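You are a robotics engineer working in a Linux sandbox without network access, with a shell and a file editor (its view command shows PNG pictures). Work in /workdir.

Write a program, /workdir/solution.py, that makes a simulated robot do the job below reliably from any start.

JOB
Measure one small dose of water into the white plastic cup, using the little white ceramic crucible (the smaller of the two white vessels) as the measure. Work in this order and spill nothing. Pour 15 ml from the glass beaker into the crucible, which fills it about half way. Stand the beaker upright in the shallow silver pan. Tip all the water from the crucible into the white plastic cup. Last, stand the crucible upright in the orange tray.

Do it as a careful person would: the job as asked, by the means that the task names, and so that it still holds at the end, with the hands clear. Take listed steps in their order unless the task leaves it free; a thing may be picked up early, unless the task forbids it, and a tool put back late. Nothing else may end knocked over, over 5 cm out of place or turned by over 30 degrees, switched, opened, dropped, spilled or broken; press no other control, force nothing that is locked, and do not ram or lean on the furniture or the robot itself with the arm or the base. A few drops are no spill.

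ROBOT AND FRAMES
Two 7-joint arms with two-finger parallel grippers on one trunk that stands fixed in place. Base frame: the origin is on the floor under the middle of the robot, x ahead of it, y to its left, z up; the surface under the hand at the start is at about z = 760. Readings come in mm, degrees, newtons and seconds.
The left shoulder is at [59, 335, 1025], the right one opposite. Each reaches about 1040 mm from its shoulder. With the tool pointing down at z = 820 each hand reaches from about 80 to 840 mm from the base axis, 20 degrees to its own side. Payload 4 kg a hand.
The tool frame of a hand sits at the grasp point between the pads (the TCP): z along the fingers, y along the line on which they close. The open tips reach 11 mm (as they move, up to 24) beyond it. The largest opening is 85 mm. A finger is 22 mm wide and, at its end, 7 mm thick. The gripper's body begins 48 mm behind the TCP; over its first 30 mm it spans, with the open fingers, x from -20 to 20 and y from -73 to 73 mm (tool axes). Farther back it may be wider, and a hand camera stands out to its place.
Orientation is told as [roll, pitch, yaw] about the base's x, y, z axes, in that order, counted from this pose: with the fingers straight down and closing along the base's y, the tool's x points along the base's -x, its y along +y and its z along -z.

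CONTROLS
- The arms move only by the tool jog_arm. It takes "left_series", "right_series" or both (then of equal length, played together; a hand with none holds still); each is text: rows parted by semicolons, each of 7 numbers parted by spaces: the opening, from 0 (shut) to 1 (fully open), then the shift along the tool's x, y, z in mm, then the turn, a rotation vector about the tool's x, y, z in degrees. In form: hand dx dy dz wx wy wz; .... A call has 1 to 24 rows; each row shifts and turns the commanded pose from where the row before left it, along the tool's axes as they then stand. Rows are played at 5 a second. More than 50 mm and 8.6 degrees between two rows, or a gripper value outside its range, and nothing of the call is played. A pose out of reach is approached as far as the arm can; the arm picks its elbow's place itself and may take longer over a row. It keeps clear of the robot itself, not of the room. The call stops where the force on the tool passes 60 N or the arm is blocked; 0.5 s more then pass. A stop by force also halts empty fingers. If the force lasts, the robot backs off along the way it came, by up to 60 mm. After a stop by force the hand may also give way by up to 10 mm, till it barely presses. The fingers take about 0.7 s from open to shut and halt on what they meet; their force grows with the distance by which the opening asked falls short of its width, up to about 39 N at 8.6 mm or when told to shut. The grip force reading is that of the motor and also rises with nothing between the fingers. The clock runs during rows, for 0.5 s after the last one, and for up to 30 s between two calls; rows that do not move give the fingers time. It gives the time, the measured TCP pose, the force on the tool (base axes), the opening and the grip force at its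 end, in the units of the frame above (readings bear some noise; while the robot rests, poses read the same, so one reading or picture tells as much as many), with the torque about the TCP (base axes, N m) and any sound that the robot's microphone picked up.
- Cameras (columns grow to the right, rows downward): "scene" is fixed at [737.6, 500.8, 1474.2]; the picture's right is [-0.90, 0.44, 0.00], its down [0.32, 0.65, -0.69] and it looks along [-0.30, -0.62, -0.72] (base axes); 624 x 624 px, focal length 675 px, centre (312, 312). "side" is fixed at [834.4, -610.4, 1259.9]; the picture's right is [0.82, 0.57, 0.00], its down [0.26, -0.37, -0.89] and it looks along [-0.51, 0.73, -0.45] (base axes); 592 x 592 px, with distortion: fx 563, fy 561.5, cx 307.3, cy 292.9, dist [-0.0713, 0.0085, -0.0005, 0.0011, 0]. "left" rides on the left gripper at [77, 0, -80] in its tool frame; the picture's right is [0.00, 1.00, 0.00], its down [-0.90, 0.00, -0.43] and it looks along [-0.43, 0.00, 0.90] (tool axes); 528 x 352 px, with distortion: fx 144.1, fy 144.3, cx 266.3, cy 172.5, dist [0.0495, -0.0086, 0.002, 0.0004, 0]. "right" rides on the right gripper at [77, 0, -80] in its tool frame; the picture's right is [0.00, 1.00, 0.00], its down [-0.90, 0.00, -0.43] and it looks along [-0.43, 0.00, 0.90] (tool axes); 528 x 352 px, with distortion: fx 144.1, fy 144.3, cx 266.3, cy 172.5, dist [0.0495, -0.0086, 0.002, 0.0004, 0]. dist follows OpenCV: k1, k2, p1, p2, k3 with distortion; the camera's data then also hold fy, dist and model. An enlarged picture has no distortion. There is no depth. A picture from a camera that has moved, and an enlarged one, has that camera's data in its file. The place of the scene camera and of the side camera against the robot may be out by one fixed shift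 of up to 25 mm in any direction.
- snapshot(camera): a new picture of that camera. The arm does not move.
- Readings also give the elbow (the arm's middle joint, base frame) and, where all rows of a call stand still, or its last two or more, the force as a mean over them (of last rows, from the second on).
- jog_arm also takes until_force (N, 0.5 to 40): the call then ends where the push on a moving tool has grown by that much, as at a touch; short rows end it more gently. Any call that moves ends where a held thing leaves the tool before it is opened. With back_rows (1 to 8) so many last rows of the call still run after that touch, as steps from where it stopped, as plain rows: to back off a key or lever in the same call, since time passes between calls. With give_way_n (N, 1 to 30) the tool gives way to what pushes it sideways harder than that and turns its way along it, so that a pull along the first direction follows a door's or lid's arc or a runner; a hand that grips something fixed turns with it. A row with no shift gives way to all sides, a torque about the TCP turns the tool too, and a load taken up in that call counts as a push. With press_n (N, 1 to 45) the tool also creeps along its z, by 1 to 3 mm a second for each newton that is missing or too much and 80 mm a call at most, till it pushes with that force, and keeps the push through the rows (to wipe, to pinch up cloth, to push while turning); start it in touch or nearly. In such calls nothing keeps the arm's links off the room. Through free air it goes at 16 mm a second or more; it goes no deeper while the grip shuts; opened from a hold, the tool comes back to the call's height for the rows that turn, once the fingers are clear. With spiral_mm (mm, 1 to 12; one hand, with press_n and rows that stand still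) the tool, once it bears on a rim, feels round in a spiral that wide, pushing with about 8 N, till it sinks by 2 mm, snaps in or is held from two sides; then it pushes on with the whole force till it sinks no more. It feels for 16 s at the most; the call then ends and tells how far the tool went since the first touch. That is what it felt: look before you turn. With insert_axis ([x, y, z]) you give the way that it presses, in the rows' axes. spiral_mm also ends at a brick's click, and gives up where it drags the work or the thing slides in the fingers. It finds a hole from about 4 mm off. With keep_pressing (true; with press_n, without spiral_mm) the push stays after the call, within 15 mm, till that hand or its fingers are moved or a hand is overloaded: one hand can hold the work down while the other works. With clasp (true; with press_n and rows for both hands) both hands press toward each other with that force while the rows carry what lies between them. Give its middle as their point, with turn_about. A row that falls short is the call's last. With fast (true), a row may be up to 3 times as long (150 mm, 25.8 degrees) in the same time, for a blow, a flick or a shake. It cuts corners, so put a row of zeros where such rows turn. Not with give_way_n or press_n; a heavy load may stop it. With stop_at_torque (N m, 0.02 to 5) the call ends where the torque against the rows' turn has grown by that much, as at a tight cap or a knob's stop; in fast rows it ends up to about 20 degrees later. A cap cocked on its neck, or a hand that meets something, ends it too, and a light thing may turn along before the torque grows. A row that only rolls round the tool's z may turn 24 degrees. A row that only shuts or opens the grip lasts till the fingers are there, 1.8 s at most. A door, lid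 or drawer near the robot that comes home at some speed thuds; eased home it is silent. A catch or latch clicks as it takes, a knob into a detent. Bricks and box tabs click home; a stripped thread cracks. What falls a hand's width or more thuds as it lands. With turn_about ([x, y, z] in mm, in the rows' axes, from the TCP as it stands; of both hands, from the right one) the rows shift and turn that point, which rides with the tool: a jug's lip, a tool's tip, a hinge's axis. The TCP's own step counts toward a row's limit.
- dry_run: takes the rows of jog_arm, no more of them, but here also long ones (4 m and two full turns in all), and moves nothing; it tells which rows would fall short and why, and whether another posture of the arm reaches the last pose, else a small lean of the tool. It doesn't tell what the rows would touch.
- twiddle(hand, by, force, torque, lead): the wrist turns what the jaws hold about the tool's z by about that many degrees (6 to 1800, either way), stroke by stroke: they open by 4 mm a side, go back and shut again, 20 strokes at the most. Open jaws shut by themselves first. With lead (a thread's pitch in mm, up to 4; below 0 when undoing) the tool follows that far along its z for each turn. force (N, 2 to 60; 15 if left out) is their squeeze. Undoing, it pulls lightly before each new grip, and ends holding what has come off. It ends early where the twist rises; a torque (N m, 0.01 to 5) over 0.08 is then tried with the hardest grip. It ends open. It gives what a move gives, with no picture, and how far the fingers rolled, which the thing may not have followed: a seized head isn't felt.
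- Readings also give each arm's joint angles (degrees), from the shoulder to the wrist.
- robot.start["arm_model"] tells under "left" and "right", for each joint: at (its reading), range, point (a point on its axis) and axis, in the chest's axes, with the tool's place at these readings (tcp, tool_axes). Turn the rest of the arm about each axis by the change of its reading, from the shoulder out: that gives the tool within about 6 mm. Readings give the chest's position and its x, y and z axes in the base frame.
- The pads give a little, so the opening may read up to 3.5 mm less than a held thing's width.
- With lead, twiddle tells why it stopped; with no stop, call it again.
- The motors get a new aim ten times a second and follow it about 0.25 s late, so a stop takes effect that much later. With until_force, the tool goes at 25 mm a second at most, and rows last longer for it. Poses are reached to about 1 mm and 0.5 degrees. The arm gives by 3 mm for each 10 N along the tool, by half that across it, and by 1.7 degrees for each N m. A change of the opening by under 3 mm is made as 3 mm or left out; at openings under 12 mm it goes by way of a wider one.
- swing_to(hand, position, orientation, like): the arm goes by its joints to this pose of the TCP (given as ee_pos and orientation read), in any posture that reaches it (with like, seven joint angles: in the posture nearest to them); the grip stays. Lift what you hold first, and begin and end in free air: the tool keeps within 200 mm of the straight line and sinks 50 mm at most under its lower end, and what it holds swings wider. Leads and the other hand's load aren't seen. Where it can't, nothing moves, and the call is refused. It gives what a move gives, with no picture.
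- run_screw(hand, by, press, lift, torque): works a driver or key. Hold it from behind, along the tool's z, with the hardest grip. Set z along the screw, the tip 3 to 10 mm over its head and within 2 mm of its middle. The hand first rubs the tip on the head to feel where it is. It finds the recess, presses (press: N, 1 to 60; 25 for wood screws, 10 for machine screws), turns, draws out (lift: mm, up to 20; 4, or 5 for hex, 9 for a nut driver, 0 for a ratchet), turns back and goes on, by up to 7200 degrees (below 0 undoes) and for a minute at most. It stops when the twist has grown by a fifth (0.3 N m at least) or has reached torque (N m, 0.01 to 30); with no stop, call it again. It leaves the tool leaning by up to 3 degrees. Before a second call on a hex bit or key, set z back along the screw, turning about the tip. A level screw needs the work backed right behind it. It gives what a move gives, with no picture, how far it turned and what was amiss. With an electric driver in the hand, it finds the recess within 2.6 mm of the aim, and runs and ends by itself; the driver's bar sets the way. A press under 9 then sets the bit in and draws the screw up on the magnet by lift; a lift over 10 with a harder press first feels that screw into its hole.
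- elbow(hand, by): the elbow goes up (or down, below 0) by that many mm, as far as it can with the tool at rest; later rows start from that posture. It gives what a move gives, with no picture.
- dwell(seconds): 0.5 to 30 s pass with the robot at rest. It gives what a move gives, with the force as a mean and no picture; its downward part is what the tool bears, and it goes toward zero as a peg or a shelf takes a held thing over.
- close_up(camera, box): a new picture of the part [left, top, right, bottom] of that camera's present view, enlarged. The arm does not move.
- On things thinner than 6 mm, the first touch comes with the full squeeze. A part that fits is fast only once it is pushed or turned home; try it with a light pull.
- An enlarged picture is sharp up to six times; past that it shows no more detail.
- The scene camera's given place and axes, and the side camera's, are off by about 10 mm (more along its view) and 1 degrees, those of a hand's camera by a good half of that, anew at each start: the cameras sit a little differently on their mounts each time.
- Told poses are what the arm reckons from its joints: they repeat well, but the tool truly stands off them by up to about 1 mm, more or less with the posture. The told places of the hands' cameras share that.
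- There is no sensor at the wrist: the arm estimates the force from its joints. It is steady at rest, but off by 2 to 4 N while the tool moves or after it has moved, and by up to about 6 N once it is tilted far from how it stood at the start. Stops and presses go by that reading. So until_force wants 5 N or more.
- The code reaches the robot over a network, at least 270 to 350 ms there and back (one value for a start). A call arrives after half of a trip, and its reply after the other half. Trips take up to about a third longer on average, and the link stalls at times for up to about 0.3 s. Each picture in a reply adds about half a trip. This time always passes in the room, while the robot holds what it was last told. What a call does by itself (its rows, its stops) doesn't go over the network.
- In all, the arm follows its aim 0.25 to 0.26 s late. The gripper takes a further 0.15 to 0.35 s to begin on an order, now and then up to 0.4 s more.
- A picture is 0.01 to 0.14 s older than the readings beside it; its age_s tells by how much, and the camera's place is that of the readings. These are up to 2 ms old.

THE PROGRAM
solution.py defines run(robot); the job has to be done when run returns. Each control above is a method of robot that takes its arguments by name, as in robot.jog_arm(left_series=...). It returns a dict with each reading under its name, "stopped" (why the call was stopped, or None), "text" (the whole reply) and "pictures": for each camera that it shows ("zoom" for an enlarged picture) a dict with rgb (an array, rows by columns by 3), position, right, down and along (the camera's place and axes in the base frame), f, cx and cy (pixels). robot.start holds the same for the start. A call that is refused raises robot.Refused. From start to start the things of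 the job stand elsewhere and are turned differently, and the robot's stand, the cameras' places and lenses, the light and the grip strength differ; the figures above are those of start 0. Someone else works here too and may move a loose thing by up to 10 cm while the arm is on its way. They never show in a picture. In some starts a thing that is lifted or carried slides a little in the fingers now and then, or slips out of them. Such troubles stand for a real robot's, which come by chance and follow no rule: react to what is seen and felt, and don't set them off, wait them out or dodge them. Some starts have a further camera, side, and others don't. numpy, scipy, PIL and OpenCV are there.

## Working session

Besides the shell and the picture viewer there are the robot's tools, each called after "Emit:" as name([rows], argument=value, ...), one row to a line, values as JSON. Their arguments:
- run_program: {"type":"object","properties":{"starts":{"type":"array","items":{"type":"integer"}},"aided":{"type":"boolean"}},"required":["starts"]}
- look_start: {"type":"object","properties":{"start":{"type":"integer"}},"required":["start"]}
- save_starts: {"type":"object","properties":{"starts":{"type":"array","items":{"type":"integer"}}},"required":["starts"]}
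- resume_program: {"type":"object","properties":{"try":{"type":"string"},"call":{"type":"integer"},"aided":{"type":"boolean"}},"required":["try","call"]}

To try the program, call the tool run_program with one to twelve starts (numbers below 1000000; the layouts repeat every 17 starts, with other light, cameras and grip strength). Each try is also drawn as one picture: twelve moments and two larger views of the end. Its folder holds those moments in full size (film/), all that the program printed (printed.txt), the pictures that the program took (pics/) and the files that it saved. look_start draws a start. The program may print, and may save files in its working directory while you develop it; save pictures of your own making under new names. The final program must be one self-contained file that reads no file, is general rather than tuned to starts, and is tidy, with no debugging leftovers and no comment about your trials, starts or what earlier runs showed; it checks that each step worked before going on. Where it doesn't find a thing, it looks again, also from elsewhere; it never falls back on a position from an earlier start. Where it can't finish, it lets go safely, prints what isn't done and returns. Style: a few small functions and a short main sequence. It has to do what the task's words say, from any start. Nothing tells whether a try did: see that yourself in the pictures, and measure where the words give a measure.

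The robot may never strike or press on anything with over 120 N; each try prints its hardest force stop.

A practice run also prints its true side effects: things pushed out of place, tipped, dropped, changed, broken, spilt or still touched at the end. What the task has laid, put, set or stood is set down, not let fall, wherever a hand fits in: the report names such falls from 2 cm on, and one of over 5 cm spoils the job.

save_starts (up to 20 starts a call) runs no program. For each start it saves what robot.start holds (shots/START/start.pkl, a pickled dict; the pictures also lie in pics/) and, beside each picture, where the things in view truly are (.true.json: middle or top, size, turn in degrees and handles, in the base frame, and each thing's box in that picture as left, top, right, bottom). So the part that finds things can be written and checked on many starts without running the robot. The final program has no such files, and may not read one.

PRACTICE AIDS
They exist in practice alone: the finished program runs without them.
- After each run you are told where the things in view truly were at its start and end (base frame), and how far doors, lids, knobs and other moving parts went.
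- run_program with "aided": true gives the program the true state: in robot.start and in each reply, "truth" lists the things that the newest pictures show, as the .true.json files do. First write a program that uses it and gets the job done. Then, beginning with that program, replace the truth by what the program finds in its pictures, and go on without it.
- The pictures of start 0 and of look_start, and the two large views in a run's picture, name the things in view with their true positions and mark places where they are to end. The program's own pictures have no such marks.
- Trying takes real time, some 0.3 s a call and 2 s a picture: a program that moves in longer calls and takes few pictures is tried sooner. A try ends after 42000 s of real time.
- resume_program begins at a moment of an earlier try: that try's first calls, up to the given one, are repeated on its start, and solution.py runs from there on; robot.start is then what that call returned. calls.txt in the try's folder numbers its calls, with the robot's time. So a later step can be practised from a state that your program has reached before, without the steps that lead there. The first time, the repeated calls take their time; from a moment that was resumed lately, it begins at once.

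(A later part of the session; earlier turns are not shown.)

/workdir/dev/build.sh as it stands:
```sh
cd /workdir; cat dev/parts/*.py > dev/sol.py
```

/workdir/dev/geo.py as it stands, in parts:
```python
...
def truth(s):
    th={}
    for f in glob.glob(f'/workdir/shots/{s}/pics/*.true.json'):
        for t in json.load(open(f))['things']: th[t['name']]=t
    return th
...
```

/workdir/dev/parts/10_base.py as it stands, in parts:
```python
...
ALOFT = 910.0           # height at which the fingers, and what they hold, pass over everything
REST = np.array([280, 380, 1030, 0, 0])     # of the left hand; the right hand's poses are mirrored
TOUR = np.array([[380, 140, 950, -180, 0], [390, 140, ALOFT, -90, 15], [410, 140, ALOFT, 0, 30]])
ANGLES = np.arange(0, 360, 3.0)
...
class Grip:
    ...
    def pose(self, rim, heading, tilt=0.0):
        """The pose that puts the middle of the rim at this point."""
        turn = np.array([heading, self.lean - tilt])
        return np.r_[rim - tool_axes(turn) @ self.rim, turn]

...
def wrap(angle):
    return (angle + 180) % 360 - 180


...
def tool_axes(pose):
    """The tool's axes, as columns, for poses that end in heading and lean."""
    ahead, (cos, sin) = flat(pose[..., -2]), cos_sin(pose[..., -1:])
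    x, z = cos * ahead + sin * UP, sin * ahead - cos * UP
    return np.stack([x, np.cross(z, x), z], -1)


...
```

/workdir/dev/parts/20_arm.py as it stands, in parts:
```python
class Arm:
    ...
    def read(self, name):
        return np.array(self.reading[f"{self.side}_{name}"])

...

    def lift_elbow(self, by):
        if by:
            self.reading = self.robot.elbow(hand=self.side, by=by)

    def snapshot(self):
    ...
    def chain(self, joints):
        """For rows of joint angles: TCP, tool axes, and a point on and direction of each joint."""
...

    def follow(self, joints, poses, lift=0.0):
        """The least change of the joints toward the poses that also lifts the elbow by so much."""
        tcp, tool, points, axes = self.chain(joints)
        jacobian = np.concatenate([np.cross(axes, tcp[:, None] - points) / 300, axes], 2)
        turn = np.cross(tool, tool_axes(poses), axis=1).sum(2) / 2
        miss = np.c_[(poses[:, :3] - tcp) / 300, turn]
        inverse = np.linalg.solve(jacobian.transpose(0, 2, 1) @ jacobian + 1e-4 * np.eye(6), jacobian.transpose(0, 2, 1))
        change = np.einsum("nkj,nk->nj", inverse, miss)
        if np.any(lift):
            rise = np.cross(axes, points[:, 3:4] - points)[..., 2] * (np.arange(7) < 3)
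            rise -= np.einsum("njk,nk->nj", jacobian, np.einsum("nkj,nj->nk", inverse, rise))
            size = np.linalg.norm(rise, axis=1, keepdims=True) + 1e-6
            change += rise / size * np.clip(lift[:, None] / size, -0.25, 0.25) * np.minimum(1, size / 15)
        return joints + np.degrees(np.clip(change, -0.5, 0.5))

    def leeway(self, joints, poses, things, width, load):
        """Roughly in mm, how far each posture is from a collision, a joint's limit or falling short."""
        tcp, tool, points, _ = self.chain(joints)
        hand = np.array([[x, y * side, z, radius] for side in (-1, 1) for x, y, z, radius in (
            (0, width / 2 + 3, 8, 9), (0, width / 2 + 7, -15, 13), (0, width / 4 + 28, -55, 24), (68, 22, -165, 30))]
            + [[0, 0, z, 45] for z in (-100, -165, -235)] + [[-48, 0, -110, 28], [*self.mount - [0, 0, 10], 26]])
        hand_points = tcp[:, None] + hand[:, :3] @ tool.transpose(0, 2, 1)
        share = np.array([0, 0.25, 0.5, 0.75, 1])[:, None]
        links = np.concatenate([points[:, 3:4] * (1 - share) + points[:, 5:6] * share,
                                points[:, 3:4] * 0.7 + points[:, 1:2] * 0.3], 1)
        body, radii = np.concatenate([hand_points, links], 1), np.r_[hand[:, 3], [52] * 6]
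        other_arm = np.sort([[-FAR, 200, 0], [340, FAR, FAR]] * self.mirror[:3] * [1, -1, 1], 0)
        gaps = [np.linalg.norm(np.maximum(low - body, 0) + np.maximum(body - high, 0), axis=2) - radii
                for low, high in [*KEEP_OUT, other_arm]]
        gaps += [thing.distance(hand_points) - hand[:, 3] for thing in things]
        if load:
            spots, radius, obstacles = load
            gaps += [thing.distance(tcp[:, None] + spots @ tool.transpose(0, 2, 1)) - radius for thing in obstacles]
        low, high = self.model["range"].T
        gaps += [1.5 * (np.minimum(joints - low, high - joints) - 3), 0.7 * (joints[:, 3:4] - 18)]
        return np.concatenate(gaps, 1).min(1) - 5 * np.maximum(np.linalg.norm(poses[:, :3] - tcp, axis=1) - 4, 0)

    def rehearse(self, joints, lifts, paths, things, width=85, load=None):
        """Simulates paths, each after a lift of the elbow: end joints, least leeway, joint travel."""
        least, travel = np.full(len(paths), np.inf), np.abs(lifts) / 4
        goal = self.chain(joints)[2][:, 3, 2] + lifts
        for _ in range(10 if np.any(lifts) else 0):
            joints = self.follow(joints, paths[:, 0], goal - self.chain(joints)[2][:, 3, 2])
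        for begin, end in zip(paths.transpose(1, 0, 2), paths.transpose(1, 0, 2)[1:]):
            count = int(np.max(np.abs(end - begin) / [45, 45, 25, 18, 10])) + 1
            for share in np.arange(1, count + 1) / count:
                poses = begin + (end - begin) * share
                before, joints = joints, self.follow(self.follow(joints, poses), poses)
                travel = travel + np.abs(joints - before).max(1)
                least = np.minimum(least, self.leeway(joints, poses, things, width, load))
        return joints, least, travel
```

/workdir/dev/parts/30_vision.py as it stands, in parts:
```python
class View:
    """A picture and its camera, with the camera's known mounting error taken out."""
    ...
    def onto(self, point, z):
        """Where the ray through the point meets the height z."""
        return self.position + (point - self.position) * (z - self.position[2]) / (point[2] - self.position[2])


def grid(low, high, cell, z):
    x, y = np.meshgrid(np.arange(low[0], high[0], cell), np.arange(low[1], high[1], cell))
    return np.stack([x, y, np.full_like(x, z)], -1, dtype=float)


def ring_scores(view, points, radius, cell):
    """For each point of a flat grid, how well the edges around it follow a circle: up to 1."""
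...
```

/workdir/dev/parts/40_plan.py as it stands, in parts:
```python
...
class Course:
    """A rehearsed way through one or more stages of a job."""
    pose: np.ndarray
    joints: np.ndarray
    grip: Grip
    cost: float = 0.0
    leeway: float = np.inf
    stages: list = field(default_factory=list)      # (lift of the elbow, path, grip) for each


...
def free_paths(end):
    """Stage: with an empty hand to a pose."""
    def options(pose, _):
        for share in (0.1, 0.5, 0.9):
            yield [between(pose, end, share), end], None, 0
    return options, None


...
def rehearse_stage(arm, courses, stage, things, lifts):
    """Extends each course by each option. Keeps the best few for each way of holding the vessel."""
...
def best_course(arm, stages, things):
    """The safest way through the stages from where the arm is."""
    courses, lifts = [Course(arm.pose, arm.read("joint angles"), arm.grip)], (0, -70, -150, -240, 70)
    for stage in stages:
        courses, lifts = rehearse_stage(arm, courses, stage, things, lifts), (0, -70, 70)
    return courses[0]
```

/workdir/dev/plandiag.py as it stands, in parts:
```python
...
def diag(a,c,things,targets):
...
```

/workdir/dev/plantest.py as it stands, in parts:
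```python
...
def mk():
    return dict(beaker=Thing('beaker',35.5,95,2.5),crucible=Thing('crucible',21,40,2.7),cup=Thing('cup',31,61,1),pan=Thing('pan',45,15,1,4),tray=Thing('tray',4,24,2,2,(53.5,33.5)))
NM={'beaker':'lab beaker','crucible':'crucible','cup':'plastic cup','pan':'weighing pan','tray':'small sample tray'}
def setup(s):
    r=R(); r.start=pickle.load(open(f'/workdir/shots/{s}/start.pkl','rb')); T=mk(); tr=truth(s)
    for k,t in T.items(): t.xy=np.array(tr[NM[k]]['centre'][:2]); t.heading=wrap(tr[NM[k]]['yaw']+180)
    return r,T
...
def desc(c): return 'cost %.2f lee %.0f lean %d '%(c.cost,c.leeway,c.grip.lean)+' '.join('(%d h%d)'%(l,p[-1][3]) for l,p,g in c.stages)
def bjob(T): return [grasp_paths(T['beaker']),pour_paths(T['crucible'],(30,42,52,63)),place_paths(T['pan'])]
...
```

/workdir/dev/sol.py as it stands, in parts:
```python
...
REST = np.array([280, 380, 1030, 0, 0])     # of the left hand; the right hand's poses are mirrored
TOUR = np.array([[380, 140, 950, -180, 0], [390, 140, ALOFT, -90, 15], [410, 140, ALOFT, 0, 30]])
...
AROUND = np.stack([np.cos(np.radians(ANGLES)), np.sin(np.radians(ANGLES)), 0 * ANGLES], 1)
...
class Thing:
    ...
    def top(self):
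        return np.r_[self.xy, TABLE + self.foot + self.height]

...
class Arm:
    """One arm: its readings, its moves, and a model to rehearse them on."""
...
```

Emit:
run_program(starts=[1,4,6,11,15,16], aided=true)

```text
start 1: the program ran to its end; ended at 276 s after 130 calls; force stops 0; side effects: none; picture: runs/010_start1/film.png
truly, at the start (base frame, mm): lab beaker middle [416.0, -220.0, 807.0], turned 20.0 degrees; crucible middle [551.0, 53.0, 780.0], turned 98.0 degrees; weighing pan middle [577.0, -135.0, 768.0], turned 111.0 degrees; plastic cup middle [501.0, 136.0, 790.0], turned -7.0 degrees; small sample tray middle [700.0, 166.0, 772.0], turned 37.0 degrees
truly, at the end (base frame, mm): lab beaker middle [577.0, -135.0, 811.0], turned -117.0 degrees; crucible middle [701.0, 164.0, 784.0], turned 4.0 degrees; weighing pan middle [577.0, -135.0, 767.0], turned 111.0 degrees; plastic cup middle [501.0, 136.0, 790.0], turned -7.0 degrees; small sample tray middle [700.0, 166.0, 772.0], turned 37.0 degrees; bench cloth middle [363.0, 618.0, 901.0], its own corners [[250.0, 707.0, 901.0], [272.0, 511.0, 901.0], [469.0, 532.0, 901.0], [447.0, 728.0, 901.0]], 100% lying open; keyboard middle [510.0, -540.0, 773.0], turned -87.0 degrees; focus knob middle [410.0, 760.0, 948.0], turned to 0.0 degrees (shut 0.0, open 270.0); metallurgical microscope power switch middle [335.0, 800.0, 941.0], turned to -0.0 degrees (shut 0.0, open 24.0)
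truly, parts that move: focus knob turns from 0 (shut) to 270 (open) degrees: 0 at the start, 0 to 0 on the way, 0 at the end; metallurgical microscope power switch turns from 0 (shut) to 24 (open) degrees: -0 at the start, -0 to -0 on the way, -0 at the end
SLID turned beaker [-3.7  0.7  2.7] down 4.5
touch 0.8 True; touch 3.0 True;

start 4: the program ran to its end; ended at 273 s after 130 calls; force stops 0; side effects: none; picture: runs/010_start4/film.png
truly, at the start (base frame, mm): lab beaker middle [596.0, -82.0, 807.0], turned -175.0 degrees; crucible middle [541.0, 134.0, 780.0], turned 166.0 degrees; weighing pan middle [597.0, -211.0, 768.0], turned -148.0 degrees; plastic cup middle [482.0, 252.0, 790.0], turned -115.0 degrees; small sample tray middle [389.0, 117.0, 772.0], turned 164.0 degrees; bench cloth middle [363.0, 618.0, 901.0], its own corners [[250.0, 707.0, 901.0], [272.0, 511.0, 901.0], [469.0, 532.0, 901.0], [447.0, 728.0, 901.0]], 100% lying open
truly, at the end (base frame, mm): lab beaker middle [597.0, -211.0, 811.0], turned -85.0 degrees; crucible middle [389.0, 117.0, 784.0], turned -31.0 degrees; weighing pan middle [597.0, -211.0, 767.0], turned -148.0 degrees; plastic cup middle [482.0, 252.0, 790.0], turned -115.0 degrees; small sample tray middle [389.0, 117.0, 772.0], turned 164.0 degrees; bench cloth middle [363.0, 618.0, 901.0], its own corners [[250.0, 707.0, 901.0], [272.0, 511.0, 901.0], [469.0, 532.0, 901.0], [447.0, 728.0, 901.0]], 100% lying open; keyboard middle [510.0, -540.0, 773.0], turned -87.0 degrees; focus knob middle [410.0, 760.0, 948.0], turned to 0.0 degrees (shut 0.0, open 270.0); metallurgical microscope power switch middle [335.0, 800.0, 941.0], turned to -0.0 degrees (shut 0.0, open 24.0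)
truly, parts that move: focus knob turns from 0 (shut) to 270 (open) degrees: 0 at the start, 0 to 0 on the way, 0 at the end; metallurgical microscope power switch turns from 0 (shut) to 24 (open) degrees: -0 at the start, -0 to -0 on the way, -0 at the end
touch 0.6 True; touch 2.3 True;

start 6: the program ran to its end; ended at 311 s after 150 calls; force stops 0; side effects: none; picture: runs/010_start6/film.png
truly, at the start (base frame, mm): lab beaker middle [391.0, 9.0, 807.0], turned 99.0 degrees; crucible middle [381.0, -86.0, 780.0], turned -133.0 degrees; weighing pan middle [657.0, -168.0, 768.0], turned -101.0 degrees; plastic cup middle [628.0, 268.0, 790.0], turned 68.0 degrees; small sample tray middle [617.0, -18.0, 772.0], turned 124.0 degrees
truly, at the end (base frame, mm): lab beaker middle [658.0, -169.0, 811.0], turned -111.0 degrees; crucible middle [617.0, -18.0, 784.0], turned -12.0 degrees; weighing pan middle [657.0, -168.0, 767.0], turned -101.0 degrees; plastic cup middle [628.0, 268.0, 790.0], turned 68.0 degrees; small sample tray middle [617.0, -18.0, 772.0], turned 124.0 degrees; bench cloth middle [363.0, 618.0, 901.0], its own corners [[250.0, 707.0, 901.0], [272.0, 511.0, 901.0], [469.0, 532.0, 901.0], [447.0, 728.0, 901.0]], 100% lying open; keyboard middle [510.0, -540.0, 773.0], turned -87.0 degrees; focus knob middle [410.0, 760.0, 948.0], turned to 0.0 degrees (shut 0.0, open 270.0); metallurgical microscope power switch middle [335.0, 800.0, 941.0], turned to -0.0 degrees (shut 0.0, open 24.0)
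truly, parts that move: focus knob turns from 0 (shut) to 270 (open) degrees: 0 at the start, 0 to 0 on the way, 0 at the end; metallurgical microscope power switch turns from 0 (shut) to 24 (open) degrees: -0 at the start, -0 to -0 on the way, -0 at the end
touch 0.0 True; MOVED crucible [381. -86.] [ 400. -142.] 99 at_left_crucible
SLID shut crucible [ 38.4 -37.4  26.4] down -0.4
SLID raised crucible [-14.8  -0.1  20.1] down 25.0
regrasp None
touch 2.3 True;

start 11: the program ran to its end; ended at 345 s after 174 calls; force stops 0; side effects: none; picture: runs/010_start11/film.png
truly, at the start (base frame, mm): lab beaker middle [436.0, 27.0, 807.0], turned 117.0 degrees; crucible middle [580.0, 193.0, 780.0], turned -62.0 degrees; weighing pan middle [652.0, -200.0, 768.0], turned -178.0 degrees; plastic cup middle [534.0, 300.0, 790.0], turned -2.0 degrees; small sample tray middle [692.0, 130.0, 772.0], turned 36.0 degrees; bench cloth middle [363.0, 618.0, 901.0], its own corners [[250.0, 707.0, 901.0], [272.0, 511.0, 901.0], [469.0, 532.0, 901.0], [447.0, 728.0, 901.0]], 100% lying open
truly, at the end (base frame, mm): lab beaker middle [652.0, -199.0, 811.0], turned 118.0 degrees; crucible middle [692.0, 130.0, 784.0], turned -151.0 degrees; weighing pan middle [652.0, -200.0, 767.0], turned -178.0 degrees; plastic cup middle [534.0, 300.0, 790.0], turned -2.0 degrees; small sample tray middle [692.0, 130.0, 772.0], turned 36.0 degrees; bench cloth middle [363.0, 618.0, 901.0], its own corners [[250.0, 707.0, 901.0], [272.0, 511.0, 901.0], [469.0, 532.0, 901.0], [447.0, 728.0, 901.0]], 100% lying open; keyboard middle [510.0, -540.0, 773.0], turned -87.0 degrees; focus knob middle [410.0, 760.0, 948.0], turned to 0.0 degrees (shut 0.0, open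 270.0); metallurgical microscope power switch middle [335.0, 800.0, 941.0], turned to -0.0 degrees (shut 0.0, open 24.0)
truly, parts that move: focus knob turns from 0 (shut) to 270 (open) degrees: 0 at the start, 0 to 0 on the way, 0 at the end; metallurgical microscope power switch turns from 0 (shut) to 24 (open) degrees: -0 at the start, -0 to -0 on the way, -0 at the end
touch -0.4 True; SLID raised beaker [-5.  -0.2 24.7] down 25.2
regrasp None
touch 0.5 True; touch 2.0 True;

start 15: the program crashed; ended at 119 s after 68 calls; force stops 0; side effects: none; picture: runs/010_start15/film.png
truly, at the start (base frame, mm): lab beaker middle [636.0, -234.0, 807.0], turned -9.0 degrees; crucible middle [490.0, -95.0, 780.0], turned 114.0 degrees; weighing pan middle [764.0, -253.0, 768.0], turned -112.0 degrees; plastic cup middle [550.0, 240.0, 790.0], turned -15.0 degrees; small sample tray middle [626.0, -76.0, 772.0], turned -35.0 degrees
truly, at the end (base frame, mm): lab beaker middle [636.0, -234.0, 807.0], turned -9.0 degrees; crucible middle [450.0, 20.0, 780.0], turned 84.0 degrees; weighing pan middle [764.0, -253.0, 768.0], turned -112.0 degrees; plastic cup middle [550.0, 240.0, 790.0], turned -15.0 degrees; small sample tray middle [626.0, -76.0, 772.0], turned -35.0 degrees; bench cloth middle [413.0, 568.0, 901.0], its own corners [[300.0, 657.0, 901.0], [322.0, 461.0, 901.0], [519.0, 482.0, 901.0], [497.0, 678.0, 901.0]], 100% lying open; focus knob middle [460.0, 710.0, 948.0], turned to 0.0 degrees (shut 0.0, open 270.0); metallurgical microscope power switch middle [385.0, 750.0, 941.0], turned to -0.0 degrees (shut 0.0, open 24.0); keyboard middle [560.0, -590.0, 773.0], turned -87.0 degrees
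truly, parts that move: focus knob turns from 0 (shut) to 270 (open) degrees: 0 at the start, 0 to 0 on the way, 0 at the end; metallurgical microscope power switch turns from 0 (shut) to 24 (open) degrees: -0 at the start, -0 to -0 on the way, -0 at the end
touch 0.1 True; Traceback (most recent call last):
  File "<frozen runpy>", line 203, in _run_module_as_main
  File "<frozen runpy>", line 88, in _run_code
  File "/workdir/dev/collect.py", line 74, in run
    pick(Rt,T['beaker'],bjob(T)[1:]); pour(Rt,T['crucible'],(30,40,52,63),bjob(T)[2:],2); place(Rt,T['pan'])
    ~~~~^^^^^^^^^^^^^^^^^^^^^^^^^^^^
  File "/workdir/dev/collect.py", line 44, in pick
    path,grip=begin(a,[grasp_paths(t)]+later); a.set_fingers(t.gape); a.go(*path[:2]); look(a,t,'over'); a.go(path[2]); look(a,t,'near'); path[3]=grip.above(t.xy,t.foot,path[3][3]); a.go(backed_off(path[3],70))
              ~~~~~^^^^^^^^^^^^^^^^^^^^^^^^^^
  File "/workdir/dev/collect.py", line 40, in begin
    if c.leeway<-10: raise Trouble('no plan %.0f'%c.leeway)
                     ^^^^^^^^^^^^^^^^^^^^^^^^^^^^^^^^^^^^^^
sol.Trouble: no plan -23

start 16: the program ran to its end; ended at 325 s after 148 calls; force stops 0; side effects: none; picture: runs/010_start16/film.png
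truly, at the start (base frame, mm): lab beaker middle [687.0, -222.0, 807.0], turned -48.0 degrees; crucible middle [422.0, -178.0, 780.0], turned -82.0 degrees; weighing pan middle [573.0, -171.0, 768.0], turned -173.0 degrees; plastic cup middle [521.0, 110.0, 790.0], turned 137.0 degrees; small sample tray middle [737.0, -9.0, 772.0], turned 1.0 degrees
truly, at the end (base frame, mm): lab beaker middle [574.0, -171.0, 811.0], turned -72.0 degrees; crucible middle [737.0, -10.0, 784.0], turned -19.0 degrees; weighing pan middle [573.0, -171.0, 767.0], turned -173.0 degrees; plastic cup middle [521.0, 110.0, 790.0], turned 137.0 degrees; small sample tray middle [737.0, -9.0, 772.0], turned 1.0 degrees; bench cloth middle [363.0, 618.0, 901.0], its own corners [[250.0, 707.0, 901.0], [271.0, 511.0, 901.0], [469.0, 532.0, 901.0], [447.0, 728.0, 901.0]], 100% lying open; keyboard middle [510.0, -540.0, 773.0], turned -87.0 degrees; focus knob middle [410.0, 760.0, 948.0], turned to 0.0 degrees (shut 0.0, open 270.0)
truly, parts that move: focus knob turns from 0 (shut) to 270 (open) degrees: 0 at the start, 0 to 0 on the way, 0 at the end; metallurgical microscope power switch turns from 0 (shut) to 24 (open) degrees: -0 at the start, -0 to -0 on the way, -0 at the end
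touch 0.3 True; SLID raised beaker [-1.1  0.1  5.6] down 5.7
touch 2.0 True; touch 2.0 True;
```

```bash
cd /workdir; grep -v "^[0-9]" runs/010_start15/log.txt; grep " right " runs/010_start15/log.txt | tail -5 | cut -c1-170; cat > dev/plandiag2.py <<'E'
import sys; sys.path.insert(0,'/workdir/dev')
from plandiag import *
def do(a,path,lift):
    j,l,t=a.rehearse(a.read('joint angles')[None],np.array([float(lift)]),np.array([[a.pose,*path]]),[])
    a.reading=dict(a.reading); a.reading[a.side+'_joint angles']=j[0]; s=a.side; pose=path[-1]
    a.reading[s+'_ee_pos']=pose[:3]; a.heading=pose[3]; a.reading[s+'_orientation']=Rotation.from_matrix(tool_axes(pose)*[-1,1,-1]).as_euler('xyz',degrees=True)
def rested(r,side,things):
    a=Arm(r,side); do(a,list(TOUR*a.mirror),0); l,p,g=best_course(a,[free_paths(REST*a.mirror)],things).stages[0]; do(a,p,l); return a
if __name__=='__main__':
  for s in map(int,sys.argv[1:]):
    r,T=setup(s); things=list(T.values()); t0=time.time()
    a=rested(r,'right',things); c=best_course(a,bjob(T),things)
    print(s,'B',desc(c),'%.1fs'%(time.time()-t0),a.read('joint angles')); diag(a,c,things,[None,T['crucible'],T['pan']])
E
python3 dev/plandiag2.py 15 16 1 12 9 0 13
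```

```text
left cost 0.36 lee 24 lean 45 (0 h-70) (0 h-100)
left cost 0.17 lee 24 lean 45 (0 h-100)
right cost 25.63 lee -23 lean 10 (-70 h171) (-70 h-24) (70 h-24)
27 38.5 jog_arm right  [390.3, -140.5, 910.0] [-0.3, 15.1, -89.9] [5.0, 18.1, -16.3, 116.5, -13.9, 42.0, 79.9] 85.2 [-1.5, 0.1, -0.7] None
33 46.2 jog_arm right  [410.1, -139.7, 910.3] [-0.1, 30.1, 179.6] [93.9, 19.4, 62.8, 133.7, 0.5, 12.1, -37.1] 85.2 [0.4, 0.1, 0.9] None
38 51.2 elbow right 70 [410.1, -139.5, 910.8] [-0.1, 30.1, 179.6] [71.6, 13.4, 32.7, 133.1, 45.1, 17.2, -82.7] 85.2 [-0.7, 0.3, 0.2] None
39 53.6 jog_arm right  [345.2, -220.7, 909.7] [0.0, 3.1, -179.9] [24.6, 9.1, 3.2, 125.7, 0.9, 42.4, -22.1] 85.2 [-0.3, 0.1, -0.1] None
40 56.3 jog_arm right  [280.0, -379.5, 1031.2] [0.1, 0.3, -180.0] [9.5, -11.3, 18.0, 118.9, 3.7, 71.6, 7.0] 85.2 [-0.4, 0.5, -0.9] None
15 B cost 3.20 lee 2 lean 10 (-70 h171) (-70 h-24) (-70 h6) 1.2s [  4. -11.  14. 119.   3.  72.   9.]
    lift -70 lee 1 cab 16 miss 0 [ 476. -225.  910.  148.    9.] [146. -57.  97.  97.  48.  81.  92.]
    lift -70 lee 3 cab 15 miss 0 [448. -87. 910.  -6. -12.] [168. -59. 101.  87.  46.  86. -75.]
    lift -70 lee 2 jlim 0 miss 0 [444. -74. 910.  11.  -5.] [171. -68.  84.  92.  63.  96. -74.]
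16 B cost 4.07 lee -3 lean 10 (-70 h132) (-70 h-3) (-70 h-3) 2.2s [  5. -11.  14. 119.   3.  72.   9.]
    lift -70 lee -4 cab 15 miss 0 [ 565. -227.  910.  121.    9.] [150. -59. 104.  82.  48.  81.  76.]
    lift -70 lee 7 jlim 0 miss 0 [ 687. -222.  910.  132.   10.] [167. -77.  81.  41.  78. 107. 100.]
1 B cost 1.41 lee 9 lean 40 (-70 h-160) (0 h20) (0 h-25) 3.8s [  5. -11.  15. 119.   3.  72.   9.]
12 B cost 1.70 lee 8 lean 10 (-70 h-103) (0 h-58) (0 h-103) 2.3s [  6. -11.  16. 119.   3.  72.   8.]
9 B cost 1.34 lee 9 lean 20 (-70 h-176) (0 h-86) (0 h-41) 4.2s [  4. -11.  14. 119.   3.  72.   9.]
0 B cost 1.21 lee 14 lean 0 (0 h190) (70 h-50) (0 h-95) 3.6s [  6. -11.  15. 119.   3.  72.   8.]
13 B cost 1.11 lee 11 lean 30 (-70 h-161) (0 h94) (0 h79) 3.7s [  9. -11.  18. 119.   4.  72.   7.]
```

```bash
cd /workdir; sed -i 's/^REST = np.array(\[280, 380, 1030, 0, 0\])/REST = np.array([330, 420, 1000, 0, 0])/; s/\[410, 140, ALOFT, 0, 30\]/[450, 140, ALOFT, 0, 20]/' dev/parts/10_base.py; sh dev/build.sh; python3 - <<'E'
import sys; sys.path.insert(0,'/workdir/dev')
from plandiag2 import *
for s in (0,15,16,3):
  r,T=setup(s); things=list(T.values())
  for side in ('right','left'):
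    for lift in (-100,-180):
        a=Arm(r,side); out=[a.read('joint angles')]
        do(a,[np.r_[330,300,1050,-180,0]*a.mirror],0); do(a,[a.pose],lift)
        for p in list(TOUR*a.mirror)+[REST*a.mirror]: do(a,[p],0); out.append(a.read('joint angles'))
        if s==0: print(side,lift,*out,a.chain(out[-1][None])[2][0,3])
        else: print(s,side,lift,out[0],out[-1],a.chain(out[-1][None])[2][0,3])
E
```

```text
right -100 [ -5.  15. -38.  78.   9.  90. 148.] [ -4.  21. -46. 107.  18.  59. 131.] [ -4.  19. -28. 116.  -7.  41.  73.] [ 46.  17.  16. 119.  12.  28. -42.] [ 10.  -1.  29. 116.   0.  64.  18.] [  59. -337. 1445.]
right -180 [ -5.  15. -38.  78.   9.  90. 148.] [ -4.  21. -46. 107.  18.  59. 131.] [ -4.  19. -28. 116.  -7.  41.  73.] [ 46.  17.  16. 119.  12.  28. -42.] [ 10.  -1.  29. 116.   0.  64.  18.] [  59. -337. 1445.]
left -100 [-11.  10. -35.  90.   6.  82. 156.] [ -3.  21. -45. 107.  17.  59. 132.] [ -3.  19. -27. 116.  -8.  41.  74.] [ 47.  17.  17. 119.  12.  28. -41.] [ 11.  -1.  30. 116.   0.  64.  18.] [  59.  336. 1446.]
left -180 [-11.  10. -35.  90.   6.  82. 156.] [ -3.  21. -45. 107.  17.  59. 132.] [ -3.  19. -27. 116.  -8.  41.  74.] [ 47.  17.  17. 119.  12.  28. -41.] [ 11.  -1.  30. 116.   0.  64.  18.] [  59.  336. 1446.]
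15 right -100 [-31.  10. -56.  81.   8.  94. 156.] [-137.  -48.  -63.  114.  -41.   92.   83.] [ 288. -109. 1301.]
15 right -180 [-31.  10. -56.  81.   8.  94. 156.] [-137.  -48.  -63.  114.  -41.   92.   83.] [ 288. -109. 1301.]
15 left -100 [ 22.  11. -20.  76.   4.  94. 138.] [ 35.  -2.  53. 117.   2.  64.  17.] [  58.  341. 1446.]
15 left -180 [ 22.  11. -20.  76.   4.  94. 138.] [ 35.  -2.  53. 117.   2.  64.  17.] [  58.  341. 1446.]
16 right -100 [-27.   8. -49.  81.   6.  94. 159.] [  0.  -0.  19. 116.   0.  64.  19.] [  59. -336. 1445.]
16 right -180 [-27.   8. -49.  81.   6.  94. 159.] [  0.  -0.  19. 116.   0.  64.  19.] [  59. -336. 1445.]
16 left -100 [ 42.  11.   4.  74.  -1.  94. 142.] [ 74. -15.  79. 117.  16.  67.  -1.] [  41.  432. 1432.]
16 left -180 [ 42.  11.   4.  74.  -1.  94. 142.] [ 74. -15.  79. 117.  16.  67.  -1.] [  41.  432. 1432.]
3 right -100 [-25.  12. -54.  78.  10.  94. 152.] [-132.  -39.  -69.  114.  -36.   83.   73.] [ 232. -124. 1349.]
3 right -180 [-25.  12. -54.  78.  10.  94. 152.] [-132.  -39.  -69.  114.  -36.   83.   73.] [ 232. -124. 1349.]
3 left -100 [-23.  18. -62.  77.  16.  94. 143.] [-143.  -56.  -57.  114.  -45.  101.   92.] [ 336.  110. 1255.]
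3 left -180 [-23.  18. -62.  77.  16.  94. 143.] [-152.  -68.  -46.  114.  -48.  115.  106.] [ 403.  143. 1181.]
```

```bash
cd /workdir; python3 - <<'E'
p='/workdir/dev/parts/20_arm.py'; s=open(p).read()
a=s.index("    def follow("); b=s.index("    def leeway(")
s=s[:a]+'''    def follow(self, joints, poses, swivel=0.0):
        """The least change of the joints toward the poses that also swivels the elbow by so much."""
        tcp, tool, points, axes = self.chain(joints)
        jacobian = np.concatenate([np.cross(axes, tcp[:, None] - points) / 300, axes], 2)
        turn = np.cross(tool, tool_axes(poses), axis=1).sum(2) / 2
        miss = np.c_[(poses[:, :3] - tcp) / 300, turn]
        across = jacobian.transpose(0, 2, 1)
        inverse = np.linalg.solve(across @ jacobian + 1e-4 * np.eye(6), across)
        change = np.degrees(np.einsum("nkj,nk->nj", inverse, miss))
        if np.any(swivel):
            idle = np.linalg.svd(across)[2][:, -1]
            line = points[:, 5] - points[:, 1]
            rate = np.einsum("nj,njk,nk->n", idle[:, :3], axes[:, :3], line) / np.linalg.norm(line, axis=1)
            change += idle * (swivel * rate / (rate ** 2 + 0.01))[:, None]
        return joints + np.clip(change, -30, 30)

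    def swivelled(self, joints, poses, angles):
        """The postures on the way as the elbow swivels round the line from shoulder to wrist."""
        for _ in range(int(np.abs(angles).max() // 10)):
            step = np.clip(angles, -10, 10)
            joints, angles = self.follow(self.follow(joints, poses, step), poses), angles - step
            yield joints

'''+s[b:]
s=s.replace('''    def rehearse(self, joints, lifts, paths, things, width=85, load=None):
        """Simulates paths, each after a lift of the elbow: end joints, least leeway, joint travel."""
        least, travel = np.full(len(paths), np.inf), np.abs(lifts) / 4
        goal = self.chain(joints)[2][:, 3, 2] + lifts
        for _ in range(10 if np.any(lifts) else 0):
            joints = self.follow(joints, paths[:, 0], goal - self.chain(joints)[2][:, 3, 2])
''','''    def rehearse(self, joints, swivels, paths, things, width=85, load=None):
        """Simulates paths, each after a swivel of the elbow: end joints, least leeway, joint travel."""
        least, travel = np.full(len(paths), np.inf), np.abs(swivels) * 2
        for joints in self.swivelled(joints, paths[:, 0], swivels):
            pass
''')
s=s.replace('''    def lift_elbow(self, by):
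        if by:
            self.reading = self.robot.elbow(hand=self.side, by=by)
''','''    def swivel(self, angle):
        """Swivels the elbow in small steps while the hand stays."""
        position, orientation = self.position.tolist(), self.read("orientation").tolist()
        for joints in self.swivelled(self.read("joint angles")[None], self.pose[None], np.array([angle])):
            self.reading = self.robot.swing_to(hand=self.side, position=position, orientation=orientation,
                                               like=joints[0].tolist())
''')
open(p,'w').write(s)
p='/workdir/dev/parts/40_plan.py'; s=open(p).read()
s=s.replace('''    courses, lifts = [Course(arm.pose, arm.read("joint angles"), arm.grip)], (0, -70, -150, -240, 70)
    for stage in stages:
        courses, lifts = rehearse_stage(arm, courses, stage, things, lifts), (0, -70, 70)
''','''    courses = [Course(arm.pose, arm.read("joint angles"), arm.grip)]
    for stage in stages:
        swivels = (0, -20, 20) if courses[0].grip else (0, -20, 20, -40, 40, -70, 70)
        courses = rehearse_stage(arm, courses, stage, things, swivels)
''').replace("lifts","swivels").replace("(lift of the elbow","(swivel of the elbow").replace("lift,","swivel,").replace("for lift in","for swivel in")
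open(p,'w').write(s)
p='/workdir/dev/parts/10_base.py'; s=open(p).read()
s=s.replace("TOUR = np.array([[380, 140, 950, -180, 0], [390, 140, ALOFT, -90, 15], [450, 140, ALOFT, 0, 20]])","READY = np.array([400, 150, ALOFT, -45, 5])\nTOUR = np.array([[380, 140, 950, -180, 0], [390, 140, ALOFT, -90, 15], [450, 140, ALOFT, 0, 20]])")
open(p,'w').write(s)
E
sh dev/build.sh; cat > dev/plandiag2.py <<'E'
import sys; sys.path.insert(0,'/workdir/dev')
from plandiag import *
def do(a,path,lift):
    j,l,t=a.rehearse(a.read('joint angles')[None],np.array([float(lift)]),np.array([[a.pose,*path]]),[])
    a.reading=dict(a.reading); a.reading[a.side+'_joint angles']=j[0]; s=a.side; pose=path[-1]
    a.reading[s+'_ee_pos']=pose[:3]; a.heading=pose[3]; a.reading[s+'_orientation']=Rotation.from_matrix(tool_axes(pose)*[-1,1,-1]).as_euler('xyz',degrees=True)
def rested(r,side,things):
    a=Arm(r,side); do(a,list(TOUR*a.mirror)+[READY*a.mirror,REST*a.mirror,READY*a.mirror],0); return a
if __name__=='__main__':
  r,T=setup(0); a=rested(r,'right',[])
  for ang in (-70,70): print([ (j[0],a.chain(j)[2][0,3]) for j in a.swivelled(a.read('joint angles')[None],a.pose[None],np.array([ang]))][1::2])
  for s in map(int,sys.argv[1:]):
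    r,T=setup(s); things=list(T.values()); t0=time.time()
    a=rested(r,'right',things); c=best_course(a,bjob(T),things)
    print(s,'B',desc(c),'%.1fs'%(time.time()-t0),a.read('joint angles')); diag(a,c,things,[None,T['crucible'],T['pan']])
E
python3 dev/plandiag2.py 15 16 1 12 9 0 13 3 4 5 6 7 8 10 14
```

```text
[(array([ 63.,  21.,  47., 116., -24.,  48.,  43.]), array([ 138., -196., 1416.])), (array([ 79.,  34.,  77., 116., -43.,  59.,  64.]), array([ 116.,  -98., 1372.])), (array([ 82.,  48.,  94., 116., -55.,  74.,  77.]), array([ 118.,  -19., 1302.]))]
[(array([ -9.,  24., -47., 113.,  23.,  47.,  -5.]), array([ 225., -363., 1410.])), (array([-22.,  37., -73., 113.,  44.,  57., -26.]), array([ 288., -433., 1363.])), (array([-24.,  51., -89., 113.,  57.,  72., -40.]), array([ 351., -473., 1292.]))]
15 B cost 1.86 lee 9 lean 10 (40 h171) (0 h141) (20 h21) 2.8s [ 17.  18. -12. 114.   3.  44.  15.]
16 B cost 1.48 lee 11 lean 10 (40 h132) (0 h132) (0 h102) 2.1s [ 19.  17.  -9. 114.   2.  44.  16.]
1 B cost 1.35 lee 8 lean 40 (0 h-160) (0 h65) (0 h65) 3.8s [ 22.  17.  -6. 114.   0.  44.  18.]
12 B cost 1.78 lee 9 lean 10 (0 h-103) (-20 h-73) (-20 h-88) 1.9s [ 27.  17.   1. 114.  -3.  44.  20.]
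9 B cost 1.30 lee 11 lean 20 (20 h184) (0 h64) (20 h94) 3.5s [ 20.  18.  -9. 114.   2.  44.  16.]
0 B cost 1.20 lee 14 lean 0 (0 h190) (-20 h-50) (0 h-95) 3.0s [ 25.  17.  -2. 114.  -2.  44.  19.]
13 B cost 1.38 lee 6 lean 30 (20 h199) (0 h64) (0 h64) 3.7s [ 35.  17.  11. 115.  -7.  44.  25.]
    lift 20 lee 6 jlim 5 miss 0 [ 470. -105.  910.  199.   30.] [  3.  67. -70.  58.  41. 110. 140.]
3 B cost 0.78 lee 23 lean 40 (0 h-92) (20 h58) (0 h58) 3.0s [ 18.  18. -10. 114.   2.  44.  15.]
4 B cost 0.94 lee 13 lean 40 (0 h5) (0 h125) (0 h95) 3.1s [ 31.  17.   5. 115.  -5.  44.  23.]
5 B cost 1.09 lee 12 lean 30 (40 h4) (20 h-11) (20 h-26) 3.0s [ 12.  18. -19. 114.   6.  44.  11.]
6 B cost 1.02 lee 13 lean 20 (0 h-81) (0 h-51) (-20 h-81) 2.6s [ 13.  18. -16. 114.   5.  44.  12.]
7 B cost 0.82 lee 16 lean 40 (20 h-61) (20 h-16) (0 h-31) 3.4s [ 25.  17.  -2. 114.  -1.  44.  19.]
8 B cost 0.42 lee 24 lean 30 (0 h53) (20 h98) (0 h98) 3.4s [  8.  19. -24. 114.   9.  44.   9.]
10 B cost 0.82 lee 21 lean 30 (0 h-106) (-20 h104) (-20 h-16) 3.5s [ 29.  17.   3. 115.  -4.  44.  22.]
14 B cost 0.95 lee 16 lean 20 (20 h192) (0 h102) (20 h102) 3.5s [ 18.  18. -10. 114.   2.  44.  16.]
```

```bash
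cd /workdir; cat >> dev/parts/30_vision.py <<'E'


def spot_ring(view, centre, axes, radius, reach):
    """The best circle of about this radius near the centre, in the plane of the axes: middle, radius, score."""
    cell = radius / 25
    half = np.full(2, radius + reach + 4 * cell)
    local = grid(-half, half, cell, 0)
    points, sizes = centre + local @ axes.T, radius * np.arange(0.91, 1.1, 0.03)
    scores = np.array([ring_scores(view, points, size, cell) for size in sizes])
    scores *= (np.linalg.norm(local, axis=2) < reach) * (1 - abs(sizes / radius - 1))[:, None, None]
    size, row, column = np.unravel_index(scores.argmax(), scores.shape)
    return points[row, column], sizes[size], scores.max()


def trace_rim(view, centre, axes, radius, wall):
    """Points along the middle of a rim that lies near this circle, and how clear each is."""
    step, spokes = 0.15, AROUND @ axes.T
    offsets = np.arange(-45, 46) * step
    colours = view.colours(centre + (radius + offsets[:, None]) * spokes[:, None], blur=1.0)
    edges = np.nan_to_num(np.linalg.norm(np.gradient(colours, axis=1), axis=2))
    edges /= edges.max(1, keepdims=True) + 0.01
    both = sum(np.roll(edges, side * round(wall / 2 / step), axis=1) for side in (-1, 1))
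    circles = np.array(list(product(range(-12, 13, 2), repeat=3))) @ np.c_[AROUND[:, :2], np.ones(len(AROUND))].T
    circles, spoke = np.rint(circles).astype(int) + 45, np.arange(len(AROUND))
    window = circles[both[spoke, circles].sum(1).argmax()][:, None] + np.arange(-5, 6)
    near = both[spoke[:, None], window]
    weights = (near - near.min(1, keepdims=True)) ** 2 + 1e-9
    found = radius + np.average(offsets[window], 1, weights)
    return centre + found[:, None] * spokes, np.ptp(near, axis=1)


def fit_rim(view, thing, centre, axes=np.eye(3), reach=25.0, loose=False):
    """The middle of the thing's rim near the centre, its pitch about y if it is loose, and a score up to 1."""
    radius = thing.radius - thing.wall / 2
    centre, size, score = spot_ring(view, centre, axes, radius, reach)
    fit = np.r_[view.position + (centre - view.position) * radius / size, 0]

    def pitched(values):
        return axes @ Rotation.from_euler("y", values[3], degrees=True).as_matrix()

    def misses(values):
        normal, rays = pitched(values)[:, 2], points - view.position
        met = view.position + rays * ((values[:3] - view.position) @ normal / (rays @ normal))[:, None]
        return np.r_[(np.linalg.norm(met - values[:3], axis=1) - radius) * clear, values[3] * (0.02 if loose else 10)]

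    for _ in range(2):
        points, clear = trace_rim(view, fit[:3], pitched(fit), radius, thing.wall)
        fit = least_squares(misses, fit, loss="cauchy", f_scale=0.15).x
    return fit[:3], fit[3], score
E
cat > dev/vis.py <<'E'
import sys; sys.path.insert(0,'/workdir/dev')
from plantest import *
import glob,os
np.set_printoptions(suppress=True,precision=1,linewidth=200)
def load(pat): 
    for f in sorted(glob.glob(pat)):
        d=pickle.load(open(f,'rb')); d['f']=f; d['tag']=os.path.basename(f)[5:-4].split('_'); yield d
def tru(d,name):
    x=d['truth'][NM[name]]; t=mk()[name]; t.xy=np.array(x['centre'][:2],float); t.heading=wrap(x['yaw']+180); t.foot=round((x['centre'][2]-t.height/2-760)/4)*4 if name in('beaker','crucible') else 0; return t
def solve(S):
    names=sorted({s[0] for s in S})
    def res(e):
        out=[]
        for n in names:
            P=[]
            for m,pic,local,z in S:
                if m==n: v=View(pic,e); P.append(v.onto(v.position+v.axes@local,z)[:2])
            out+=list((P-np.mean(P,0)).ravel())
        return np.r_[out,e/[15,15,15,1.5,1.5,1.5]]
    r=least_squares(res,np.zeros(6),loss='soft_l1'); return r.x,r.fun[:-6]
def calib(run,side,verbose=False):
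    S=[]
    for d in load(f'{run}/p*_tour?_{side}_*.pkl'):
        if d['tag'][2]=='tray': continue
        t=tru(d,d['tag'][2]); v=View(d['pic']); c,_,sc=fit_rim(v,t,t.top,reach=30)
        if verbose: print(d['tag'],'%.2f'%sc,v.onto(c,t.top[2])-t.top,'dist %.0f'%np.linalg.norm(c-v.position),'z %.1f'%(c[2]-t.top[2]))
        if sc>.5: S.append((t.name,d['pic'],(c-v.position)@v.axes,t.top[2]))
    e,r=solve(S); return e,r,len(S)
RUNS=sorted(glob.glob('/workdir/runs/009_*')+glob.glob('/workdir/runs/010_*'))
if __name__=='__main__':
    E={}
    for run in RUNS:
        for side in('left','right'):
            t0=time.time(); e,r,n=calib(run,side,run==RUNS[1] and side=='right'); E[run,side]=e; print(run[-11:],side,n,e,'rms %.2f max %.1f'%(r.std(),abs(r).max()),'%.1fs'%(time.time()-t0))
    pickle.dump(E,open('/workdir/dev/E.pkl','wb'))
E
sed -i "s/Thing('tray',4,24,2,2,/Thing('tray',4,24,2,4,/" dev/plantest.py; sh dev/build.sh; python3 dev/vis.py
```

```text
009_start10 left 7 [ 2.3  5.9  1.7  0.1 -0.4  0.5] rms 0.12 max 0.2 0.6s
009_start10 right 8 [-0.2  0.2 -1.8 -0.3  0.8 -0.1] rms 0.09 max 0.2 0.6s
/009_start2 left 6 [ 2.3  1.4  5.  -0.3  0.1 -0.1] rms 0.04 max 0.1 0.5s
['tour0', 'right', 'beaker'] 0.84 [ 9.3 -1.8  0. ] dist 254 z 17.0
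['tour0', 'right', 'crucible'] 0.82 [19.5  9.   0. ] dist 490 z 9.3
['tour0', 'right', 'cup'] 0.80 [ 7.9 11.6  0. ] dist 324 z 17.0
['tour0', 'right', 'pan'] 0.73 [-8.5  3.   0. ] dist 513 z -24.4
['tour1', 'right', 'beaker'] 0.23 [  6.3 -11.    0. ] dist 209 z 14.8
['tour1', 'right', 'pan'] 0.82 [-1.5 -1.2  0. ] dist 428 z -21.8
['tour2', 'right', 'beaker'] 0.85 [-2.5 -5.4  0. ] dist 176 z 9.7
['tour2', 'right', 'cup'] 0.87 [-2.9  4.2  0. ] dist 270 z 11.0
['tour2', 'right', 'pan'] 0.81 [-11.8  -3.6   0. ] dist 396 z -29.2
/009_start2 right 8 [ 2.4 -5.9  7.7 -0.5 -0.9  1.9] rms 0.51 max 1.4 0.6s
/010_start1 left 8 [-5.7  2.  -3.7  0.3  0.6 -0.3] rms 0.14 max 0.2 0.5s
/010_start1 right 10 [-0.3  1.3  0.3 -0.   0.1  0.6] rms 0.23 max 0.7 0.7s
010_start11 left 9 [ 4.5  0.   5.9  0.1 -0.2 -0.3] rms 0.29 max 0.5 0.6s
010_start11 right 8 [-0.2  0.2 -1.8 -0.8 -0.6  0.1] rms 0.32 max 0.6 0.5s
010_start15 left 4 [ 1.1 -2.2  0.1  0.1  0.1 -0. ] rms 0.00 max 0.0 0.4s
010_start15 right 7 [ 0.2  1.4  5.3  0.5 -0.  -0.1] rms 0.33 max 0.7 0.5s
010_start16 left 7 [ 3.7  1.1  1.5 -0.1  0.1  0.1] rms 0.12 max 0.3 0.4s
010_start16 right 9 [-3.2 -4.   3.  -0.5 -0.   0.3] rms 0.15 max 0.3 0.5s
/010_start4 left 7 [-0.1 -4.1 -7.6 -0.4 -0.6 -0.7] rms 0.21 max 0.4 0.5s
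/010_start4 right 9 [-0.5  4.6 -1.9 -0.4 -0.3  0.2] rms 0.21 max 0.6 0.5s
/010_start6 left 8 [ 0.5 -0.1 -9.4  0.2  0.1 -0.2] rms 0.10 max 0.2 0.5s
/010_start6 right 10 [ 7.6  0.4 10.6  1.5 -0.9  0.9] rms 0.64 max 1.7 0.5s
```

```bash
cd /workdir; cat > dev/vis2.py <<'E'
from vis import *
E=pickle.load(open('/workdir/dev/E.pkl','rb'))
from collections import defaultdict
out=defaultdict(list)
for run in RUNS:
    for d in load(f'{run}/p*_*_*_*.pkl'):
        tag,side,name=d['tag']
        if name=='tray' or tag in('shut','raised','lifted','carried') or (tag in('turned','tilt') and (name=='beaker' or 'grip' in d and name=='crucible' and d['grip'][1]@d['grip'][1]<300)): continue
        t=tru(d,name); v=View(d['pic'],E[run,side]); c,_,sc=fit_rim(v,t,t.top,reach=14 if tag[:4]!='tour' else 25)
        p=v.onto(c,t.top[2]); r=(t.radius-t.wall/2)*np.linalg.norm(p-v.position)/np.linalg.norm(c-v.position)
        out[tag[:4],name].append((sc,*(p-t.top)[:2],r,d['f']))
for k,v in sorted(out.items()):
    a=np.array([x[:4] for x in v]); g=a[:,0]>.5
    print(k,len(v),'low',np.round(np.sort(a[~g,0])*100)[-6:],'min %.2f'%a[g,0].min() if g.any() else '', 'err',np.hypot(a[g,1],a[g,2]).mean().round(1),np.hypot(a[g,1],a[g,2]).max().round(1) if g.any() else '','r %.2f sd %.2f'%(np.median(a[g,3]),a[g,3].std()),np.percentile(a[g,3],[0,100]) if g.any() else '')
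E
cd dev; python3 vis2.py 2>&1 | grep -v Warn; grep -h -A8 '"weighing pan"' ../shots/0/pics/000_scene.true.json | head -0; python3 -c "
from geo import truth
for k,v in truth(0).items(): print(v)" | cut -c1-250 | head -8
```

```text
  print(k,len(v),'low',np.round(np.sort(a[~g,0])*100)[-6:],'min %.2f'%a[g,0].min() if g.any() else '', 'err',np.hypot(a[g,1],a[g,2]).mean().round(1),np.hypot(a[g,1],a[g,2]).max().round(1) if g.any() else '','r %.2f sd %.2f'%(np.median(a[g,3]),a[g,3].std()),np.percentile(a[g,3],[0,100]) if g.any() else '')
  ret = ret.dtype.type(ret / rcount)
  return _methods._mean(a, axis=axis, dtype=dtype,
  ret = _var(a, axis=axis, dtype=dtype, out=out, ddof=ddof,
  arrmean = um.true_divide(arrmean, div, out=arrmean,
  ret = ret.dtype.type(ret / rcount)
('agai', 'beaker') 1 low [] min 0.94 err 2.6 2.6 r 34.53 sd 0.00 [34.5 34.5]
('agai', 'crucible') 1 low [] min 0.87 err 0.5 0.5 r 19.86 sd 0.00 [19.9 19.9]
('at', 'beaker') 8 low [] min 0.67 err 2.0 2.9 r 34.30 sd 1.65 [29.5 34.9]
('at', 'crucible') 12 low [35.] min 0.81 err 0.8 2.2 r 19.34 sd 0.97 [17.5 20.7]
('near', 'beaker') 8 low [] min 0.85 err 2.6 4.4 r 34.01 sd 0.88 [31.6 34.6]
('near', 'crucible') 12 low [] min 0.85 err 1.2 1.9 r 19.47 sd 1.05 [16.4 20.1]
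('over', 'beaker') 8 low [] min 0.86 err 2.6 4.1 r 33.81 sd 0.88 [31.8 34.5]
('over', 'crucible') 12 low [] min 0.86 err 0.9 1.9 r 19.46 sd 1.15 [15.5 19.9]
('plac', 'beaker') 7 low [0.] min 0.90 err 1.8 3.4 r 33.79 sd 0.91 [31.6 34.4]
('plac', 'crucible') 11 low [] min 0.87 err 1.3 1.9 r 19.53 sd 0.33 [19.2 20.2]
('plac', 'pan') 7 low [] min 0.72 err 4.5 8.0 r 44.71 sd 1.60 [41.3 45.5]
('shor', 'pan') 7 low [] min 0.64 err 3.8 8.7 r 43.89 sd 0.57 [42.5 44.2]
('tilt', 'crucible') 7 low [] min 0.78 err 2.3 6.9 r 19.37 sd 0.65 [18.7 21. ]
('tilt', 'cup') 3 low [23. 33. 37.]  err nan  r nan sd nan 
('tour', 'beaker') 33 low [24. 25. 33. 35.] min 0.59 err 3.7 11.0 r 34.43 sd 0.94 [32.4 36.6]
('tour', 'crucible') 39 low [31.] min 0.56 err 2.8 15.5 r 19.40 sd 0.46 [18.5 21. ]
('tour', 'cup') 35 low [22. 29. 31. 36. 37. 47.] min 0.52 err 2.6 8.2 r 31.49 sd 0.45 [30.8 32.5]
('tour', 'pan') 35 low [13. 30. 40. 48.] min 0.54 err 6.8 29.6 r 44.05 sd 1.92 [38.3 47.2]
('turn', 'crucible') 7 low [] min 0.87 err 2.1 5.1 r 19.42 sd 0.59 [17.8 19.6]
('turn', 'cup') 7 low [] min 0.75 err 1.0 1.6 r 31.38 sd 0.49 [30.9 32.3]
{'name': 'lab beaker', 'centre': [431.0, -39.0, 807.0], 'size': [75.0, 71.0, 95.0], 'yaw': 10.0, 'tilt': 0, 'foot_top_z': [760.0, 855.0], 'box': [137, 132, 191, 169]}
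{'name': 'crucible', 'centre': [468.0, 62.0, 780.0], 'size': [42.0, 42.0, 40.0], 'yaw': -9.0, 'tilt': 0, 'foot_top_z': [760.0, 800.0], 'box': [204, 153, 222, 169]}
{'name': 'weighing pan', 'centre': [442.0, -208.0, 768.0], 'size': [90.0, 90.0, 15.0], 'yaw': -159.0, 'tilt': 0, 'foot_top_z': [760.0, 775.0], 'box': [93, 131, 134, 164]}
{'name': 'plastic cup', 'centre': [671.0, 214.0, 790.0], 'size': [64.0, 62.0, 61.0], 'yaw': 135.0, 'tilt': 0, 'foot_top_z': [760.0, 821.0], 'box': [258, 208, 277, 233]}
{'name': 'small sample tray', 'centre': [690.0, 36.0, 772.0], 'size': [115.0, 75.0, 24.0], 'yaw': -50.0, 'tilt': 0, 'foot_top_z': [760.0, 784.0], 'box': [215, 202, 236, 233]}
{'name': 'bench cloth', 'centre': [363.0, 618.0, 901.0], 'corners': [[469.0, 532.0, 901.0], [447.0, 728.0, 901.0], [250.0, 707.0, 901.0], [271.0, 511.0, 901.0]], 'top_z': 902.0, 'own_corners': [[250.0, 707.0, 901.0], [271.0, 511.0, 901.0], [469.0, 53
```

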